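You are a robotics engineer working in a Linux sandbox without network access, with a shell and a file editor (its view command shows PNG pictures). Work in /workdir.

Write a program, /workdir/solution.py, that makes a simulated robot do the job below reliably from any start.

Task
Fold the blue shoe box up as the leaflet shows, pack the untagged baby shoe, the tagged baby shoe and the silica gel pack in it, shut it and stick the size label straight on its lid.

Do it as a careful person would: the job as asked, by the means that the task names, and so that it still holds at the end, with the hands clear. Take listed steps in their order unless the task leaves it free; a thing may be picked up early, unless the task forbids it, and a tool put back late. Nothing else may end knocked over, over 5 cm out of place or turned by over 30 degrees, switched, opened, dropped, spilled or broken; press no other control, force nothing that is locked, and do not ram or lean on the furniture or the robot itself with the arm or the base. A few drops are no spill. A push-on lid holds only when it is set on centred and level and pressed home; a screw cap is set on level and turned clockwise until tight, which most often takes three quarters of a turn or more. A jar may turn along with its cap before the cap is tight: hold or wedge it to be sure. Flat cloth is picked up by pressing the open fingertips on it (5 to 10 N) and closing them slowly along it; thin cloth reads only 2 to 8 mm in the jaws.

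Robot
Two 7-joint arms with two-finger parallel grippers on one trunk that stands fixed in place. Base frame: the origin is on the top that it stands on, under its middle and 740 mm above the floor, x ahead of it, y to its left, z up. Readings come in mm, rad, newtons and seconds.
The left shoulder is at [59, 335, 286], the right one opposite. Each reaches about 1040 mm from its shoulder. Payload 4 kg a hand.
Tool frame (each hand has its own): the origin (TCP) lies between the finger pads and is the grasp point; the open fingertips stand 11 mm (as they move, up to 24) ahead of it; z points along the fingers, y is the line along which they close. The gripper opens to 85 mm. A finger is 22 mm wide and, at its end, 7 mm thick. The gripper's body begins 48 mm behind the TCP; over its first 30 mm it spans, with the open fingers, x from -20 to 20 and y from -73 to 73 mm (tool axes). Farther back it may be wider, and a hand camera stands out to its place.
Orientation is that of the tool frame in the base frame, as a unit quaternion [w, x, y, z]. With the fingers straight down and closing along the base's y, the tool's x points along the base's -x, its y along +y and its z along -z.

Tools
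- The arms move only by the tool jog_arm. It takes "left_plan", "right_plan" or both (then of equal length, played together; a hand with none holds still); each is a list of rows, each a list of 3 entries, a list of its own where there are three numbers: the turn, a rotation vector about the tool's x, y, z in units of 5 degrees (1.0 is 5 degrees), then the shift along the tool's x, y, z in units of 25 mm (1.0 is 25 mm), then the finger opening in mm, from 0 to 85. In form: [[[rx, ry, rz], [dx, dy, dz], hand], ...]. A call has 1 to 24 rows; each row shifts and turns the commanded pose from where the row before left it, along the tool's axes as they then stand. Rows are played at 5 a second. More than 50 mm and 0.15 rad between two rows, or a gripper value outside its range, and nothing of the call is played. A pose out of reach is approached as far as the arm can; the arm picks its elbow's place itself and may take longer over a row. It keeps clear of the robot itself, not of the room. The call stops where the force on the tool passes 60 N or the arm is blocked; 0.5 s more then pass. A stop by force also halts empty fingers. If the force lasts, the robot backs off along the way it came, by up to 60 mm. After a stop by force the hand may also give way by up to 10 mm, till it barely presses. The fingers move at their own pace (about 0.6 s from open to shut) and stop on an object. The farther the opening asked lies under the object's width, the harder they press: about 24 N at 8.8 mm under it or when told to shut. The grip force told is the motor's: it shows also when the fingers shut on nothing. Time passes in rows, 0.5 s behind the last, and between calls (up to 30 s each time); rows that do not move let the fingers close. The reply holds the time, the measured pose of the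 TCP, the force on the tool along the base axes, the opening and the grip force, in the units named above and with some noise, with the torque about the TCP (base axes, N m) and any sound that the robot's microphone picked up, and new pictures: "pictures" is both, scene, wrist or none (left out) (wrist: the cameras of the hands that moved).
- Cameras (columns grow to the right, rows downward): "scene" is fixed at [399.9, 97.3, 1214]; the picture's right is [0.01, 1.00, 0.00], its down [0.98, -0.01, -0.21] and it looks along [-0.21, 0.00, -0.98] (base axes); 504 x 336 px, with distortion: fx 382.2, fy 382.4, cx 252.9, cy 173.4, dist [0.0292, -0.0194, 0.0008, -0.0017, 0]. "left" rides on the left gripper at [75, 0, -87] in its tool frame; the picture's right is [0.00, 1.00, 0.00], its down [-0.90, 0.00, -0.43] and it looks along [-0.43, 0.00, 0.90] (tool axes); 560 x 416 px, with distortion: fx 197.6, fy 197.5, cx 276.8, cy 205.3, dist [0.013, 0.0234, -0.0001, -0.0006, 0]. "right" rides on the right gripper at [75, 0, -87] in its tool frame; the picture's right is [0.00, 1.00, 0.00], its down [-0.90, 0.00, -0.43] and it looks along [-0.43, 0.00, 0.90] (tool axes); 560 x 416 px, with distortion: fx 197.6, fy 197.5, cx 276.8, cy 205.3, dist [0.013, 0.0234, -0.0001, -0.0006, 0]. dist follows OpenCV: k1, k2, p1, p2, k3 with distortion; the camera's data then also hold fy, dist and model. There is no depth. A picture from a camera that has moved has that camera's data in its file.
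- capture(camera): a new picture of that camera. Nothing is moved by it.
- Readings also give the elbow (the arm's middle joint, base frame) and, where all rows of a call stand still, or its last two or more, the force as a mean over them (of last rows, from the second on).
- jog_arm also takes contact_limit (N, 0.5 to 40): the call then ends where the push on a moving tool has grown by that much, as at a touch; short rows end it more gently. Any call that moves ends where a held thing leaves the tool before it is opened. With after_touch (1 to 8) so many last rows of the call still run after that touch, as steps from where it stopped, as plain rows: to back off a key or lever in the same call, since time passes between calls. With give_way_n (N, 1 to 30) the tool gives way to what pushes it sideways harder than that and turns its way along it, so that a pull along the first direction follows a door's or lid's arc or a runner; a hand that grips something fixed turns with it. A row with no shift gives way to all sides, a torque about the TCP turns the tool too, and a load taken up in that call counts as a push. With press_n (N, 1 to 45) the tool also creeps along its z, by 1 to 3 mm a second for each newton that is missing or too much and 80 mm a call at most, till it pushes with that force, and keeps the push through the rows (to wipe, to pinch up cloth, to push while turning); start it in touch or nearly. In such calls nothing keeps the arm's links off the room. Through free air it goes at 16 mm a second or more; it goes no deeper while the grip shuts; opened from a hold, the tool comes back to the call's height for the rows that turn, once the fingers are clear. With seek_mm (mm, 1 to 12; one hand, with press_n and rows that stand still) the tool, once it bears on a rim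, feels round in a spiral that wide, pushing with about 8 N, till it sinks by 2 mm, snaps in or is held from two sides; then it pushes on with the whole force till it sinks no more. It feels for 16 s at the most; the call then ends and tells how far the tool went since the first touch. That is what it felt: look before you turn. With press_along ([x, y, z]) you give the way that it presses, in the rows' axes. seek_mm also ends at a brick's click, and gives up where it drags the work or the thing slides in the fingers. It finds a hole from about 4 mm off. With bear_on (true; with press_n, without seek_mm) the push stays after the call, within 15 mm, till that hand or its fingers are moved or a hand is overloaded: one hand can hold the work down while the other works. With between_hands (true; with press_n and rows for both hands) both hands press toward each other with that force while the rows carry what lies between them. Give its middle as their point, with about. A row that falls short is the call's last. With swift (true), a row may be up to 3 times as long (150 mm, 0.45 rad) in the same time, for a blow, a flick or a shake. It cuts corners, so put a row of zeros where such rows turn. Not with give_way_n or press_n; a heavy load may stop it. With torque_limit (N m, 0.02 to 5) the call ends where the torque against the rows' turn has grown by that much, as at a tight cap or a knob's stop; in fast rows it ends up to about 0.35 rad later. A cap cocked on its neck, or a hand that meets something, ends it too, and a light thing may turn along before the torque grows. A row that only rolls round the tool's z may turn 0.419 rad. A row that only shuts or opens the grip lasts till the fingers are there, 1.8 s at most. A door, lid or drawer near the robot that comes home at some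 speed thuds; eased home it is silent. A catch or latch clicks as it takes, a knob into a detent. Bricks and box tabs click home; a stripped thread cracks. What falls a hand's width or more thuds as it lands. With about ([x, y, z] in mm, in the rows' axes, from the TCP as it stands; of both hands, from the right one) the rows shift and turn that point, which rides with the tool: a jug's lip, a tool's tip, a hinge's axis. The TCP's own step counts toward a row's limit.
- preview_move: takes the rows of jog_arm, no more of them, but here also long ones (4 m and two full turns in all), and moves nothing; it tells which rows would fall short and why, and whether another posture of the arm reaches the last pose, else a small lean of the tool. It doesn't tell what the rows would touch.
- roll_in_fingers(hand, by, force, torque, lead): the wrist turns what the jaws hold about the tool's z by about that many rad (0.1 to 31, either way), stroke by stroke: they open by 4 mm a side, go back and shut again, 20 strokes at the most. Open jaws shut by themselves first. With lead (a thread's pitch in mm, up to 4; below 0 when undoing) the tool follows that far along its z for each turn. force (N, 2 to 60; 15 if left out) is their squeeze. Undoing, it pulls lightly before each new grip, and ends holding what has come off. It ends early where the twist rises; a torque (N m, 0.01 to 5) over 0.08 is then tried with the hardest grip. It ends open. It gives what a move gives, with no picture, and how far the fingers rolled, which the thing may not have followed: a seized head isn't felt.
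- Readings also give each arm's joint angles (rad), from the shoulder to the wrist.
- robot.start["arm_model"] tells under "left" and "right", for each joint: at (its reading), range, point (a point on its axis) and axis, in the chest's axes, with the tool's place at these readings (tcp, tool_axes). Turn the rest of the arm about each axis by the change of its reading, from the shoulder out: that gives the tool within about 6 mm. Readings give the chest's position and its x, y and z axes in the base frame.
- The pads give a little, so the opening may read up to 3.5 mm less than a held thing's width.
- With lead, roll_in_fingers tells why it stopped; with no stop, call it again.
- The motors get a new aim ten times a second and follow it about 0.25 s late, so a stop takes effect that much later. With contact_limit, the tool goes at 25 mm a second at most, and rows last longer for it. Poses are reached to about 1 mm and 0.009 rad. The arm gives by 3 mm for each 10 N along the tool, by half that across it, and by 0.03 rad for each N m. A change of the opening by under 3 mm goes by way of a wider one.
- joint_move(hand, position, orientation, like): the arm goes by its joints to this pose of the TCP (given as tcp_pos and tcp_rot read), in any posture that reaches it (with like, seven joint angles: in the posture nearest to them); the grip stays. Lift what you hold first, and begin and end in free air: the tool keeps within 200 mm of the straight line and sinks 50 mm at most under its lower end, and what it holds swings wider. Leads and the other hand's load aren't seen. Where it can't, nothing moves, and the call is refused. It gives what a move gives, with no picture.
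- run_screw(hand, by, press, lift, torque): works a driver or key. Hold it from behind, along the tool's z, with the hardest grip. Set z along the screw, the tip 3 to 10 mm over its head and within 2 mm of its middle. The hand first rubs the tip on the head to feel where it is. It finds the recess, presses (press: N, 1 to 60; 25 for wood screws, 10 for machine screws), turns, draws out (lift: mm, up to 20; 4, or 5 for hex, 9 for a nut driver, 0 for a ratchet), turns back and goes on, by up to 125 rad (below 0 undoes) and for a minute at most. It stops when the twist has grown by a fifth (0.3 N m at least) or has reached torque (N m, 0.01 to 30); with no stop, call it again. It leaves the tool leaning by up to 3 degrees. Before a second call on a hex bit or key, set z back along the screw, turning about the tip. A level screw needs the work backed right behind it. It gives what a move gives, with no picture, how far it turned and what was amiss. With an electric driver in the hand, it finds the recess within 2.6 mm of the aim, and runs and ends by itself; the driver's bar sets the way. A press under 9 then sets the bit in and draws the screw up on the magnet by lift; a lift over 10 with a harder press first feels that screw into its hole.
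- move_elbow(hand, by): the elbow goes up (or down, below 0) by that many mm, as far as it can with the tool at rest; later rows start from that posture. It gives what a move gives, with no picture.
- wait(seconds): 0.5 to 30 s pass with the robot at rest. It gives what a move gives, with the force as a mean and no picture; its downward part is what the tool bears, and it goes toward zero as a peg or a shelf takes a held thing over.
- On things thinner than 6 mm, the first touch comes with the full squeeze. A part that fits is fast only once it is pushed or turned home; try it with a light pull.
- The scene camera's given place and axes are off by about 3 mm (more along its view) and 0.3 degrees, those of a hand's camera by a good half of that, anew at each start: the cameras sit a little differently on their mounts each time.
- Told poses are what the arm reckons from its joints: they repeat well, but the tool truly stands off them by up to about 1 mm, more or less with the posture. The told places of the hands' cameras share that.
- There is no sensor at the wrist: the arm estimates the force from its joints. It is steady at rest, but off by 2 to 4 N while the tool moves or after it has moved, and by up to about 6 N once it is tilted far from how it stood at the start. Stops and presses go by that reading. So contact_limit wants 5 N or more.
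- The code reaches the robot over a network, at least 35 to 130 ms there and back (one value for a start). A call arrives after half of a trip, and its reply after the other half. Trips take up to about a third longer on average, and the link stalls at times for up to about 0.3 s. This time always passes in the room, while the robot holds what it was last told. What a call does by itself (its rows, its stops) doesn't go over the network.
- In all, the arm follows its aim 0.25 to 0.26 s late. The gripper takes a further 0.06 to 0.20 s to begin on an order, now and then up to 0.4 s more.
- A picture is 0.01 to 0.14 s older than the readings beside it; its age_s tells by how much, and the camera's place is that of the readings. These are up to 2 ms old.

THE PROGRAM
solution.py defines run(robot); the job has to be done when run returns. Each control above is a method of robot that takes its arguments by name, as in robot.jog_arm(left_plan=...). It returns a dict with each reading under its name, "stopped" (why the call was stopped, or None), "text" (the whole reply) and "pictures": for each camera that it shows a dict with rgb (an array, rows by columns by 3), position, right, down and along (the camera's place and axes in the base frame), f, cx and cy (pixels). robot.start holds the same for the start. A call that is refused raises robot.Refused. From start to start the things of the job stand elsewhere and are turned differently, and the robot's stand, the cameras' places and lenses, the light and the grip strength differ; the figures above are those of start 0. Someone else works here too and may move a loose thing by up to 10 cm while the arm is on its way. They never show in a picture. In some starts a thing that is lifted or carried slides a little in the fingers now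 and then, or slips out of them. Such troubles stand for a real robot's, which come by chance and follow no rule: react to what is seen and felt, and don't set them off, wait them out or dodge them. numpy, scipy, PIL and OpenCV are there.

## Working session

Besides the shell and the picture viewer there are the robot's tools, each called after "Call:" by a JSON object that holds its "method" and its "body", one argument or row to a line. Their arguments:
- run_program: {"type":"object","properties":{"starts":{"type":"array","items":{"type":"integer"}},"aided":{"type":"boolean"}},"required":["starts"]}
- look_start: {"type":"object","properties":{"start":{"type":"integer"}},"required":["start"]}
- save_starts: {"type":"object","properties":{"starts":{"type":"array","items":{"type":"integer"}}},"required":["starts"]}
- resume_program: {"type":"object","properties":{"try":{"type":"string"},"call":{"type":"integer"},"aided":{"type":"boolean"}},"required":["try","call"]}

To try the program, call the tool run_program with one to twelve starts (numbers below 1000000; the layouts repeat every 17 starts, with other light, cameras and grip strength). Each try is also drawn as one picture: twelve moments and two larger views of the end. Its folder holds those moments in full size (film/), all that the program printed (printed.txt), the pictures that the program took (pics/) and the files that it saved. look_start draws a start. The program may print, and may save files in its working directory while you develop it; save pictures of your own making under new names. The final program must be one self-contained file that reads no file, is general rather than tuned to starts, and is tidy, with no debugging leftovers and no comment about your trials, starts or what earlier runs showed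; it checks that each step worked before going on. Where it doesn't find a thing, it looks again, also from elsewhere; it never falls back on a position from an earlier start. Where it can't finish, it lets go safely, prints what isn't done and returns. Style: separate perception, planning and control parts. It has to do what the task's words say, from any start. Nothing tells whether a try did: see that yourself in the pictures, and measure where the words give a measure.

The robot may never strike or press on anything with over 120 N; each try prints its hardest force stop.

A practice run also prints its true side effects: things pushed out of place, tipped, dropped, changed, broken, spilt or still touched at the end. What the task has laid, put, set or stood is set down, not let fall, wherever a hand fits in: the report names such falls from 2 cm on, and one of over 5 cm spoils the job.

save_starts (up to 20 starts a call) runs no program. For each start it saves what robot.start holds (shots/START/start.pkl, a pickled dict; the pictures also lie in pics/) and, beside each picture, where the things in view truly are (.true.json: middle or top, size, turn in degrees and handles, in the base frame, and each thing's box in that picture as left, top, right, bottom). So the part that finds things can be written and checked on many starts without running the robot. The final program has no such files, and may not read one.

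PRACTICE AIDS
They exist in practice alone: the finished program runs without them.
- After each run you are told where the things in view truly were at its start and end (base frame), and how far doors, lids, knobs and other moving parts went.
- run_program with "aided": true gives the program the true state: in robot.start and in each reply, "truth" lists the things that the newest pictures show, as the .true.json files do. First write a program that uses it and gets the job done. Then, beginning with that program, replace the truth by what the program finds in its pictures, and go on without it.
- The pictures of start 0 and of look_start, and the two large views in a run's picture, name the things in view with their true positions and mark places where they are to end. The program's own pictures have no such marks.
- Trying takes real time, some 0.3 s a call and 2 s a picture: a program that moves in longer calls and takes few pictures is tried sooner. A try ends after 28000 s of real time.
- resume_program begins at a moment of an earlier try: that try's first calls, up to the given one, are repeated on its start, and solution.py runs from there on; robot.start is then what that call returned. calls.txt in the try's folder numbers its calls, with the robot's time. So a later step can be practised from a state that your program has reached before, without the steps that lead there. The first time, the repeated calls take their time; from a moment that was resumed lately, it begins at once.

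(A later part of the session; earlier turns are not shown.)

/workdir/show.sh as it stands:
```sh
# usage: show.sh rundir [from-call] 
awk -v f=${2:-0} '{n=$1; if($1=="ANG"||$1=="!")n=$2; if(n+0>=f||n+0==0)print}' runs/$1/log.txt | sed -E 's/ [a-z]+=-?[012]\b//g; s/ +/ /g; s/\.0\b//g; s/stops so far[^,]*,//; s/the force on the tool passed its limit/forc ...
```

Call:
{"method": "run_program", "body": {
  "starts": [33,50,67],
  "aided": true
}}

```text
start 33: the program ran to its end; ended at 240 s after 93 calls; force stops 0; side effects: shoebox right side is still touched; shoebox right inner is still touched; shoebox left side is still touched; shoebox left roll is still touched; shoebox left inner is still touched; picture: runs/050_start33/film.png
truly, at the start (base frame, mm): blue shoe box middle [276.0, 90.0, 2.0], turned 88.0 degrees; untagged baby shoe middle [356.0, -306.0, 31.0], turned -113.0 degrees; blue shoe box inside top [272.0, 90.0, 3.0], turned 88.0 degrees; tagged baby shoe middle [11.0, -168.0, 31.0], turned 103.0 degrees; silica gel pack middle [157.0, -242.0, 13.0], turned 171.0 degrees; size label middle [327.0, 458.0, 75.0], turned 124.0 degrees; shoe strap middle [363.0, -309.0, 46.0], turned to -0.0 degrees (shut 0.0, open 110.0); blue shoe box front wall middle [380.0, 87.0, 2.0], turned to 0.0 degrees (shut 90.0, open 0.0); blue shoe box right front ear middle [382.0, 222.0, 2.0], turned to -0.0 degrees (shut 90.0, open 0.0); blue shoe box left front ear middle [375.0, -48.0, 2.0], turned to -0.0 degrees (shut 90.0, open 0.0); blue shoe box left inner wall middle [270.0, -137.0, 2.0], turned to 0.0 degrees (shut 90.0, open 0.0); blue shoe box left wall top middle [271.0, -97.0, 2.0], turned to 0.0 degrees (shut 90.0, open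 0.0); blue shoe box right outer wall middle [280.0, 236.0, 2.0], turned to -0.0 degrees (shut 90.0, open 0.0); blue shoe box left outer wall middle [272.0, -56.0, 2.0], turned to -0.0 degrees (shut 90.0, open 0.0); blue shoe box right wall top middle [281.0, 277.0, 2.0], turned to 0.0 degrees (shut 90.0, open 0.0); blue shoe box right inner wall middle [282.0, 317.0, 2.0], turned to 0.0 degrees (shut 90.0, open 0.0)
truly, at the end (base frame, mm): blue shoe box middle [325.0, 60.0, 3.0], turned 90.0 degrees; untagged baby shoe middle [356.0, -306.0, 31.0], turned -113.0 degrees; blue shoe box inside top [321.0, 60.0, 5.0], turned 90.0 degrees; tagged baby shoe middle [11.0, -168.0, 31.0], turned 103.0 degrees; silica gel pack middle [157.0, -242.0, 13.0], turned 171.0 degrees; size label middle [327.0, 458.0, 75.0], turned 124.0 degrees; blue shoe box left outer wall middle [325.0, -48.0, 42.0], turned to 90.0 degrees (shut 90.0, open 0.0); blue shoe box left inner wall middle [325.0, -42.0, 45.0], turned to 110.7 degrees (shut 90.0, open 0.0); blue shoe box right inner wall middle [325.0, 162.0, 40.0], turned to 89.7 degrees (shut 90.0, open 0.0); blue shoe box right outer wall middle [325.0, 168.0, 40.0], turned to 90.0 degrees (shut 90.0, open 0.0); blue shoe box right wall top middle [325.0, 165.0, 78.0], turned to 90.7 degrees (shut 90.0, open 0.0); blue shoe box left front ear middle [360.0, -45.0, 40.0], turned to 89.6 degrees (shut 90.0, open 0.0); blue shoe box right front ear middle [361.0, 165.0, 38.0], turned to 89.6 degrees (shut 90.0, open 0.0); blue shoe box right back ear middle [286.0, 165.0, 41.0], turned to 89.7 degrees (shut 90.0, open 0.0); blue shoe box left wall top middle [325.0, -45.0, 81.0], turned to 69.3 degrees (shut 90.0, open 0.0); blue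 shoe box right lid wing middle [246.0, 186.0, 142.0], turned to 0.1 degrees (shut 90.0, open 0.0)
truly, parts that move: shoe strap turns from 0 (shut) to 110 (open) degrees: -0 at the start, -0 to -0 on the way, -0 at the end; blue shoe box front wall turns from 90 (shut) to 0 (open) degrees: 0 at the start, 0 to 145.2 on the way, 90.7 at the end; blue shoe box right front ear turns from 90 (shut) to 0 (open) degrees: -0 at the start, -23.6 to 162.8 on the way, 89.6 at the end; blue shoe box left front ear turns from 90 (shut) to 0 (open) degrees: -0 at the start, -46.3 to 163.8 on the way, 89.6 at the end; blue shoe box left inner wall turns from 90 (shut) to 0 (open) degrees: 0 at the start, 0 to 132.1 on the way, 110.7 at the end; blue shoe box left wall top turns from 90 (shut) to 0 (open) degrees: 0 at the start, -1.2 to 72 on the way, 69.3 at the end; blue shoe box right outer wall turns from 90 (shut) to 0 (open) degrees: -0 at the start, -0 to 90.4 on the way, 90 at the end; blue shoe box left outer wall turns from 90 (shut) to 0 (open) degrees: -0 at the start, -1.4 to 90.4 on the way, 90 at the end

start 50: the program ran to its end; ended at 166 s after 77 calls; force stops 12, the hardest at 91 N; side effects: shoebox right back ear is still touched; shoebox left back ear is still touched; shoebox right inner is still touched; shoebox left side is still touched; picture: runs/050_start50/film.png
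truly, at the start (base frame, mm): blue shoe box middle [276.0, 90.0, 2.0], turned 88.0 degrees; untagged baby shoe middle [356.0, -306.0, 31.0], turned -113.0 degrees; blue shoe box inside top [272.0, 90.0, 3.0], turned 88.0 degrees; tagged baby shoe middle [11.0, -168.0, 31.0], turned 103.0 degrees; silica gel pack middle [157.0, -242.0, 13.0], turned 171.0 degrees; size label middle [327.0, 458.0, 75.0], turned 124.0 degrees; blue shoe box right front ear middle [382.0, 222.0, 2.0], turned to -0.0 degrees (shut 90.0, open 0.0); blue shoe box front wall middle [380.0, 87.0, 2.0], turned to 0.0 degrees (shut 90.0, open 0.0); blue shoe box right outer wall middle [280.0, 236.0, 2.0], turned to -0.0 degrees (shut 90.0, open 0.0); shoe strap middle [363.0, -309.0, 46.0], turned to -0.0 degrees (shut 0.0, open 110.0); blue shoe box right wall top middle [281.0, 277.0, 2.0], turned to 0.0 degrees (shut 90.0, open 0.0); blue shoe box left front ear middle [375.0, -48.0, 2.0], turned to -0.0 degrees (shut 90.0, open 0.0); blue shoe box right inner wall middle [282.0, 317.0, 2.0], turned to 0.0 degrees (shut 90.0, open 0.0); blue shoe box right back ear middle [177.0, 228.0, 2.0], turned to 0.0 degrees (shut 90.0, open 0.0); blue shoe box back wall middle [172.0, 93.0, 2.0], turned to -0.0 degrees (shut 90.0, open 0.0); blue shoe box left outer wall middle [272.0, -56.0, 2.0], turned to -0.0 degrees (shut 90.0, open 0.0)
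truly, at the end (base frame, mm): blue shoe box middle [422.0, 63.0, 2.0], turned 92.0 degrees; untagged baby shoe middle [356.0, -306.0, 31.0], turned -113.0 degrees; blue shoe box inside top [418.0, 63.0, 3.0], turned 92.0 degrees; tagged baby shoe middle [11.0, -168.0, 31.0], turned 103.0 degrees; silica gel pack middle [157.0, -242.0, 13.0], turned 171.0 degrees; size label middle [327.0, 458.0, 75.0], turned 124.0 degrees; blue shoe box right inner wall middle [418.0, 197.0, 69.0], turned to 110.6 degrees (shut 90.0, open 0.0); blue shoe box left back ear middle [382.0, -61.0, 39.0], turned to 54.2 degrees (shut 90.0, open 0.0); blue shoe box left outer wall middle [427.0, -83.0, 1.0], turned to -0.0 degrees (shut 90.0, open 0.0); blue shoe box right front ear middle [463.0, 168.0, 43.0], turned to 92.2 degrees (shut 90.0, open 0.0); blue shoe box right outer wall middle [418.0, 199.0, 27.0], turned to 41.8 degrees (shut 90.0, open 0.0); blue shoe box right back ear middle [380.0, 171.0, 40.0], turned to 82.5 degrees (shut 90.0, open 0.0); blue shoe box left wall top middle [428.0, -124.0, 2.0], turned to 1.1 degrees (shut 90.0, open 0.0); blue shoe box right wall top middle [417.0, 230.0, 54.0], turned to 8.0 degrees (shut 90.0, open 0.0); blue shoe box left inner wall middle [429.0, -164.0, 3.0], turned to 0.5 degrees (shut 90.0, open 0.0); blue shoe box left front ear middle [502.0, -69.0, 37.0], turned to -4.7 degrees (shut 90.0, open 0.0)
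truly, parts that move: blue shoe box right front ear turns from 90 (shut) to 0 (open) degrees: -0 at the start, -16.6 to 163.2 on the way, 92.2 at the end; blue shoe box front wall turns from 90 (shut) to 0 (open) degrees: 0 at the start, 0 to 142.6 on the way, 89.1 at the end; blue shoe box right outer wall turns from 90 (shut) to 0 (open) degrees: -0 at the start, -0 to 72.1 on the way, 41.8 at the end; shoe strap turns from 0 (shut) to 110 (open) degrees: -0 at the start, -0 to -0 on the way, -0 at the end; blue shoe box right wall top turns from 90 (shut) to 0 (open) degrees: 0 at the start, -1.4 to 14.2 on the way, 8 at the end; blue shoe box left front ear turns from 90 (shut) to 0 (open) degrees: -0 at the start, -16.6 to -0 on the way, -4.7 at the end; blue shoe box right inner wall turns from 90 (shut) to 0 (open) degrees: 0 at the start, 0 to 111.5 on the way, 110.6 at the end; blue shoe box right back ear turns from 90 (shut) to 0 (open) degrees: 0 at the start, 0 to 169.3 on the way, 82.5 at the end

start 67: the program ran to its end; ended at 169 s after 69 calls; force stops 0; side effects: shoebox left back ear is still touched; shoebox right side is still touched; shoebox right roll is still touched; shoebox right inner is still touched; shoebox left side is still touched; picture: runs/050_start67/film.png
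truly, at the start (base frame, mm): blue shoe box middle [276.0, 90.0, 2.0], turned 88.0 degrees; untagged baby shoe middle [356.0, -306.0, 31.0], turned -113.0 degrees; blue shoe box inside top [272.0, 90.0, 3.0], turned 88.0 degrees; tagged baby shoe middle [11.0, -168.0, 31.0], turned 103.0 degrees; silica gel pack middle [157.0, -242.0, 13.0], turned 171.0 degrees; size label middle [327.0, 458.0, 75.0], turned 124.0 degrees; shoe strap middle [363.0, -309.0, 46.0], turned to -0.0 degrees (shut 0.0, open 110.0); blue shoe box left front ear middle [375.0, -48.0, 2.0], turned to -0.0 degrees (shut 90.0, open 0.0); blue shoe box left inner wall middle [270.0, -137.0, 2.0], turned to 0.0 degrees (shut 90.0, open 0.0); blue shoe box left wall top middle [271.0, -97.0, 2.0], turned to 0.0 degrees (shut 90.0, open 0.0); blue shoe box right front ear middle [382.0, 222.0, 2.0], turned to -0.0 degrees (shut 90.0, open 0.0); blue shoe box left outer wall middle [272.0, -56.0, 2.0], turned to -0.0 degrees (shut 90.0, open 0.0); blue shoe box front wall middle [380.0, 87.0, 2.0], turned to 0.0 degrees (shut 90.0, open 0.0); blue shoe box right outer wall middle [280.0, 236.0, 2.0], turned to -0.0 degrees (shut 90.0, open 0.0); blue shoe box right wall top middle [281.0, 277.0, 2.0], turned to 0.0 degrees (shut 90.0, open 0.0); blue shoe box right inner wall middle [282.0, 317.0, 2.0], turned to 0.0 degrees (shut 90.0, open 0.0)
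truly, at the end (base frame, mm): blue shoe box middle [420.0, 64.0, 2.0], turned 90.0 degrees; untagged baby shoe middle [356.0, -306.0, 31.0], turned -113.0 degrees; blue shoe box inside top [416.0, 64.0, 3.0], turned 90.0 degrees; tagged baby shoe middle [11.0, -168.0, 31.0], turned 103.0 degrees; silica gel pack middle [157.0, -242.0, 13.0], turned 171.0 degrees; size label middle [327.0, 458.0, 75.0], turned 124.0 degrees; blue shoe box right outer wall middle [419.0, 173.0, 39.0], turned to 90.0 degrees (shut 90.0, open 0.0); blue shoe box right inner wall middle [419.0, 166.0, 42.0], turned to 110.9 degrees (shut 90.0, open 0.0); blue shoe box left back ear middle [378.0, -58.0, 38.0], turned to 55.1 degrees (shut 90.0, open 0.0); blue shoe box right front ear middle [459.0, 170.0, 40.0], turned to 89.6 degrees (shut 90.0, open 0.0); blue shoe box left outer wall middle [421.0, -82.0, 1.0], turned to -0.0 degrees (shut 90.0, open 0.0); blue shoe box right back ear middle [382.0, 169.0, 39.0], turned to 89.6 degrees (shut 90.0, open 0.0); blue shoe box right wall top middle [419.0, 169.0, 78.0], turned to 69.2 degrees (shut 90.0, open 0.0); blue shoe box left wall top middle [422.0, -123.0, 2.0], turned to 1.1 degrees (shut 90.0, open 0.0); blue shoe box left front ear middle [491.0, -70.0, 38.0], turned to -0.7 degrees (shut 90.0, open 0.0); blue shoe box left inner wall middle [422.0, -163.0, 3.0], turned to 0.5 degrees (shut 90.0, open 0.0)
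truly, parts that move: shoe strap turns from 0 (shut) to 110 (open) degrees: -0 at the start, -0 to -0 on the way, -0 at the end; blue shoe box left front ear turns from 90 (shut) to 0 (open) degrees: -0 at the start, -14.8 to -0 on the way, -0.7 at the end; blue shoe box left inner wall turns from 90 (shut) to 0 (open) degrees: 0 at the start, 0 to 0.5 on the way, 0.5 at the end; blue shoe box left wall top turns from 90 (shut) to 0 (open) degrees: 0 at the start, 0 to 1.2 on the way, 1.1 at the end; blue shoe box right front ear turns from 90 (shut) to 0 (open) degrees: -0 at the start, -14.8 to 163.4 on the way, 89.6 at the end; blue shoe box left outer wall turns from 90 (shut) to 0 (open) degrees: -0 at the start, -1.1 to 0.1 on the way, -0 at the end; blue shoe box front wall turns from 90 (shut) to 0 (open) degrees: 0 at the start, 0 to 142.2 on the way, 84.8 at the end; blue shoe box right outer wall turns from 90 (shut) to 0 (open) degrees: -0 at the start, -0 to 90.4 on the way, 90 at the end
```

```bash
cd /workdir; sh show.sh 050_start33 44 | sed -E 's/ (rbe|rfe|lbe|lfe|row|low)=(89|90|91)//g' | grep -v edge
```

```text
 ! 44 ['stopped in row 3 (left hand): the held thing left the tool
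 ! 46 ['stopped in row 3 (left hand): the held thing left the tool
48 t132 l err [-0.1 -2.5 17.3] F [ 4.4 9.1 41.3] w 17.2
 ANG 48 fw=86 lfe=-10 riw=112 rwt=61 box [423, 65, 2] 90 0
 ! 49 ['stopped in row 4 (left hand): the held thing left the tool
 ! 51 ['heard: click, click']
51 t137 l err [ 1.3 -3.4 15.4] F [ 7.3 3.8 38.3] w 9.7
 ANG 51 bw~=87 fw=86 lfe=-10 riw=99 rwt=81 box [424, 64, 2] 90 0
53 t141 l err [ 0. -0.3 19.4] F [ 5.1 11.8 47.4] w 12
 ANG 53 bw~=87 fw=86 lfe=-10 riw=86 rwt=94 box [423, 64, 2] 91 0
54 t142 l err [ 0.6 0.2 -2.7] F [ 4.2 0.8 -3.5] w 11.3
 ANG 54 fw=86 lfe=-10 riw=86 rwt=93 box [423, 64, 2] 91 0
55 t145 l err [ 1.5 0.6 -0.6] F [3.8 0.6 2.3] w 9.7
56 t150 r err [ 1.3 0.9 -1.8] F [-2.2 2.8 1.1] w 23.9
 ANG 56 bw~=85 fw~=86 lbe=49 lfe=-46 riw=88 rwt=92 box [420, 62, 2] 90 0
57 t155 r err [ 1.8 -0.2 -1.6] F [-1.3 0.2 0.9] w 0
 ANG 57 bw=85 fw=86 riw=88 rwt=92 box [421, 62, 2] 90 0
58 t157 l err [-0.7 0.3 -0.3] F [ 0.3 -1.6 1.3] w 9.7 r err [ 2.1 -0.1 -0.5] F [-0.6 1.4 0.6] w 0
 ANG 58 bw=85 fw=86 lbe=49 riw=89 rwt=92 box [326, 59, 2] 90 0
59 t158 l err [-0.8 0.3 2.5] F [ 1.5 -0.5 14.3] w 9.7
60 t162 r err [ 0.9 -0. -0.7] F [-1.7 0.2 -0.8] w 0
 ANG 60 bw=85 fw~=86 lbe=165 riw=89 rwt=92 box [325, 59, 2] 90 0
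62 t169 r err [ 2.3 -0.4 -1.5] F [ 1. 0. -0.6] w 0
 ANG 62 bw=85 fw~=85 lbe=87 lfe=53 riw=89 rwt=92 box [326, 59, 2] 90 0
64 t177 r err [ 0.5 0.4 -2.4] F [-0.3 2.2 1.1] w 16.1
 ANG 64 bw=85 fw=90 lbe=87 lfe=164 riw=89 rwt=91 box [325, 59, 2] 90 0
65 t180 r err [ 1.3 -0.4 -1.6] F [-1.1 0.7 1.2] w 54.1
 ANG 65 bw=85 fw=91 lfe=86 riw=89 rwt=91 box [325, 59, 2] 90 0
66 t184 r err [1.3 1.4 0. ] F [-0.4 -1.5 1. ] w 55.2
70 t189 r err [-4.7 2.9 -0.2] F [-14.6 3.1 3.8] w 58
72 t194 r err [ 0.9 0.3 -0.6] F [-3.8 0.8 1.5] w 55.7
 ANG 72 bw~=85 fw~=91 lbe=87 lfe=86 liw=62 low=13 lwt=13 riw=89 rwt=91 box [326, 61, 2] 90 0
73 t197 r err [ 0.7 -0.4 3.6] F [-6.1 1.3 11.7] w 15.2
 ANG 73 bw~=85 fw~=91 liw=46 low=68 lwt=6 riw=89 rwt=91 box [326, 60, 2] 90 0
74 t200 r err [ 2.4 -0.5 0. ] F [-0.5 -0.7 1. ] w 0
 ANG 74 bw=85 fw=91 liw=34 riw=89 rwt=91 box [326, 60, 2] 90 0
77 t209 r err [ 2. 0. -0.8] F [ 0.4 -0.8 2.7] w 72
 ANG 77 bw~=85 fw~=91 liw=92 low=88 lwt=10 riw=89 rwt=91 box [325, 60, 2] 90 0
78 t210 r err [ 0.6 -0.7 -0.1] F [-2.1 -0.9 4.5] w 43.7
 ANG 78 bw~=85 fw~=91 liw=110 lwt=10 riw=89 rwt=91 box [326, 60, 2] 90 0
79 t212 r err [ 1.8 0.4 -0.7] F [-2.2 0.5 2.4] w 37.5
 ANG 79 bw~=85 fw=91 liw=132 lwt=8 riw=89 rwt=91 box [325, 60, 2] 90 0
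80 t214 r err [ 2. -0.1 1.8] F [-2.2 1.9 9.6] w 18.4
 ANG 80 bw~=85 fw~=91 liw=131 lwt=35 riw=89 rwt=91 box [326, 60, 2] 90 0
 ! 81 ['stopped in row 5 (right hand): the held thing left the tool
82 t216 r err [ 1.2 -0.1 17.6] F [-7.9 5. 37.9] w 16.3
 ANG 82 fw=91 liw=118 lwt=55 riw=89 rwt=91 box [326, 60, 2] 90 0
83 t219 r err [-0.2 -0.3 16.7] F [-7.9 5.4 36.9] w 9.7
 ANG 83 fw=91 liw=114 lwt=66 riw=89 rwt=91 box [326, 60, 2] 90 0
85 t222 r err [ 0.8 -0.7 19.9] F [-9.2 6.1 41.6] w 15.6
 ANG 85 fw=91 liw=103 lwt=72 riw=89 rwt=91 box [326, 60, 2] 90 0
86 t225 r err [ 1.7 -2. 20. ] F [-8.9 9.3 41.1] w 14.5
 ANG 86 fw=91 liw=106 lwt=70 riw=89 rwt=91 box [326, 60, 2] 90 0
88 t229 r err [ 0.5 0.1 12.3] F [-7.2 2.5 24.7] w 15.2
 ANG 88 fw=91 liw=104 lwt=71 riw=90 rwt=91 box [325, 60, 2] 90 0
89 t232 r err [ 0.7 -0.3 12.3] F [-3. 1.4 28. ] w 12
 ANG 89 fw=91 liw=109 lwt=70 riw=90 rwt=91 box [325, 60, 2] 90 0
91 t235 r err [ 0.8 -0.4 21.9] F [-7.9 7.9 45.8] w 15.6
 ANG 91 fw=91 liw=103 lwt=72 riw=90 rwt=91 box [326, 60, 2] 90 0
92 t238 r err [ 2.4 -0.6 21.9] F [-5.7 7.1 43.7] w 15.2
 ANG 92 fw=91 liw=104 lwt=71 riw=90 rwt=91 box [326, 60, 2] 90 0
ABORT no click
```

```bash
cd /workdir && sh show.sh 050_start67 44 | sed -E 's/ (rbe|rfe|lbe|lfe|row|low)=(89|90|91)//g' | grep -v edge | head -24; echo; sh show.sh 050_start50 33 | grep -v "edge\|!" | head -22; grep -a "gripper_force" runs/050_start67/printed.txt | head -3; python -c "
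from tools import *
f=sorted(glob.glob('runs/050_start50/film/*.png')); print(f)"
```

```text
45 t120 l err [1.6 0.6 0.6] F [3.9 0.8 1.5] w 54.8
 ANG 45 bw~=88 fw~=85 rfe=86 riw=54 row=16 rwt=14 box [420, 63, 2] 90 0
46 t123 l err [1.1 0. 4. ] F [3.9 3.6 9.1] w 14.3
 ANG 46 bw~=88 fw~=85 rfe=86 riw=50 row=65 rwt=7 box [420, 63, 2] 90 0
47 t126 l err [0.1 0.4 0.7] F [-0.3 0.7 0.4] w 0
 ANG 47 bw=88 fw=85 riw=34 box [420, 63, 2] 90 0
50 t135 l err [-0.1 -0. 1.3] F [-1.6 1.6 2.6] w 72.9
 ANG 50 bw~=88 fw~=84 riw=88 row=88 rwt=10 box [420, 63, 2] 90 0
51 t136 l err [-0. -0.3 1.3] F [0.2 1.5 3.2] w 42.4
 ANG 51 fw=84 riw=109 rwt=10 box [420, 63, 2] 90 0
52 t138 l err [0.2 0.1 1.2] F [-1.2 1.3 2.1] w 34
 ANG 52 fw=84 riw=133 rwt=9 box [420, 63, 2] 90 0
53 t139 l err [ 0.9 -0.4 2.5] F [0.8 1.9 7.5] w 11.1
 ANG 53 fw=85 riw=126 rwt=50 box [420, 63, 2] 90 0
 ! 54 ['stopped in row 2 (left hand): the held thing left the tool
 ! 56 ['stopped in row 4 (left hand): the held thing left the tool
58 t146 l err [-0.1 0.5 15.9] F [ 2.2 8. 39.7] w 16.5
 ANG 58 bw=88 fw=85 riw=103 rwt=71 box [420, 64, 2] 90 0
59 t149 l err [ 1.6 0.2 15.7] F [ 4. 5.5 38.4] w 9.7
 ANG 59 bw=88 fw=85 riw=107 rwt=74 box [420, 64, 2] 90 0
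61 t152 l err [ 0.4 -0.4 19.6] F [ 6.2 10. 47.4] w 15.1
 ANG 61 bw=88 fw=85 riw=104 rwt=72 box [420, 64, 2] 91 0
62 t156 l err [ 0. -0.7 19.4] F [ 4.4 8.3 44.4] w 11.9
 ANG 62 bw=88 fw=85 riw=108 rwt=70 box [420, 64, 2] 90 0

33 t83 l err [0.8 0. 1.5] F [-2.4 1.3 0.9] w 0
 ANG 33 bw=85 fw=84 lbe=56 lfe=-5 rfe=-5 box [421, 61, 2] 90 0
35 t89 l err [ 0.9 -0.2 0.6] F [-0.2 0.5 0.4] w 0
 ANG 35 bw=85 fw~=84 lbe=56 lfe=-5 rbe=169 box [423, 61, 2] 89 0
36 t92 l err [ 0.2 -0.3 0.1] F [-2.3 -0.6 2. ] w 0
 ANG 36 bw=85 fw~=84 lbe=56 lfe=-5 rfe=-5 box [423, 61, 2] 89 0
37 t97 l err [0.4 0.3 0.8] F [-1.9 -0.1 3.4] w 0
 ANG 37 bw~=85 fw~=85 lbe=56 lfe=-5 rbe=91 rfe=54 box [423, 61, 2] 89 0
39 t104 l err [ 0.9 0.3 -0. ] F [-4.1 -0.1 -0.2] w 16.4
 ANG 39 bw~=85 fw=89 lbe=56 lfe=-5 rbe=91 rfe=163 box [423, 61, 2] 89 0
40 t107 l err [ 1.3 -0.3 0.6] F [-2.1 -0.3 0.2] w 53.6
 ANG 40 bw=85 fw~=85 lbe=56 lfe=-5 rbe=91 rfe=85 box [423, 61, 2] 89 0
41 t112 l err [ 0.8 -0.5 -0.1] F [-1.8 -1.4 1.3] w 54.7
43 t116 l err [ 6.5 -0.5 1.7] F [10.1 -0.2 4.3] w 56.4
45 t121 l err [0.9 0.1 0.5] F [-0.7 0.3 1.5] w 55.2
 ANG 45 bw~=85 fw~=85 lbe=57 lfe=-5 rbe=91 rfe=85 riw=58 row=14 rwt=14 box [423, 61, 2] 89 0
46 t123 l err [ 0.3 -0.5 1.9] F [-0.3 1.8 3.8] w 12.5
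 ANG 46 bw~=85 fw~=85 lbe=57 lfe=-5 rfe=85 riw=62 row=59 rwt=8 box [423, 61, 2] 89 0
47 t126 l err [-0.4 -0.3 1.3] F [-1.6 0.4 1.6] w 0
 ANG 47 bw=86 fw~=85 lbe=57 lfe=-5 riw=36 box [423, 61, 2] 89 0
50 t135 l err [ 0.4 -0.9 1.5] F [-0.5 1. 3.6] w 72.4
 ANG 50 bw~=85 fw~=84 lbe=57 lfe=-5 rbe=91 rfe=85 riw=107 row=36 rwt=9 box [423, 61, 2] 89 0
['runs/050_start50/film/00_0s.png', 'runs/050_start50/film/01_16s.png', 'runs/050_start50/film/02_46s.png', 'runs/050_start50/film/03_59s.png', 'runs/050_start50/film/04_83s.png', 'runs/050_start50/film/05_92s.png', 'runs/050_start50/film/06_107s.png', 'runs/050_start50/film/07_123s.png', 'runs/050_start50/film/08_139s.png', 'runs/050_start50/film/09_143s.png', 'runs/050_start50/film/10_156s.png', 'runs/050_start50/film/11_166s.png']
```

```bash
cd /workdir; ls; ls src; ls runs | tail -20; wc -l src/*.py; cat mk.py; cat show.sh
```

```text
geo.py
lay.py
mk.py
pics
runs
shots
show.sh
solution.py
src
start0
t1.py
t2.py
tools.py
top.py
v
m.py
x0.py
x1.py
x2.py
x3.py
x4.py
x5.py
xlib.py
y1.py
y1b.py
y2.py
y3.py
y4.py
y5.py
y6.py
y7.py
ylib.py
z1.py
z2.py
z3.py
045_start50
045_start67
046_start16
046_start33
046_start50
047_start16
047_start33
047_start50
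047_start67
048_start16
048_start33
048_start50
048_start67
049_start16
049_start33
049_start50
049_start67
050_start33
050_start50
050_start67
    8 src/m.py
   37 src/x0.py
   19 src/x1.py
   22 src/x2.py
   18 src/x3.py
   46 src/x4.py
   16 src/x5.py
   62 src/xlib.py
   70 src/y1.py
   62 src/y1b.py
    9 src/y2.py
   14 src/y3.py
   79 src/y4.py
   69 src/y5.py
   47 src/y6.py
   15 src/y7.py
  115 src/ylib.py
   17 src/z1.py
   92 src/z2.py
  115 src/z3.py
  932 total
import sys,json,glob
files=[a for a in sys.argv[1:] if not a.isdigit()]; nums=[a for a in sys.argv[1:] if a.isdigit()]
src=''.join(open('src/%s.py'%f).read() for f in files)
if nums:
    d=json.load(open(glob.glob('runs/%s_*'%nums[0])[0]+'/state.json')); n=int(nums[1]); k=max(int(i) for i in d if int(i)<=n)
    src+='\nSTATE=(%r,%d)\n'%(d[str(k)],n)
open('solution.py','w').write(src)
# usage: show.sh rundir [from-call] 
awk -v f=${2:-0} '{n=$1; if($1=="ANG"||$1=="!")n=$2; if(n+0>=f||n+0==0)print}' runs/$1/log.txt | sed -E 's/ [a-z]+=-?[012]\b//g; s/ +/ /g; s/\.0\b//g; s/stops so far[^,]*,//; s/the force on the tool passed its limit/force/; s/\(the readings.*//; s/; the commanded pose.*//' | cut -c1-190
```

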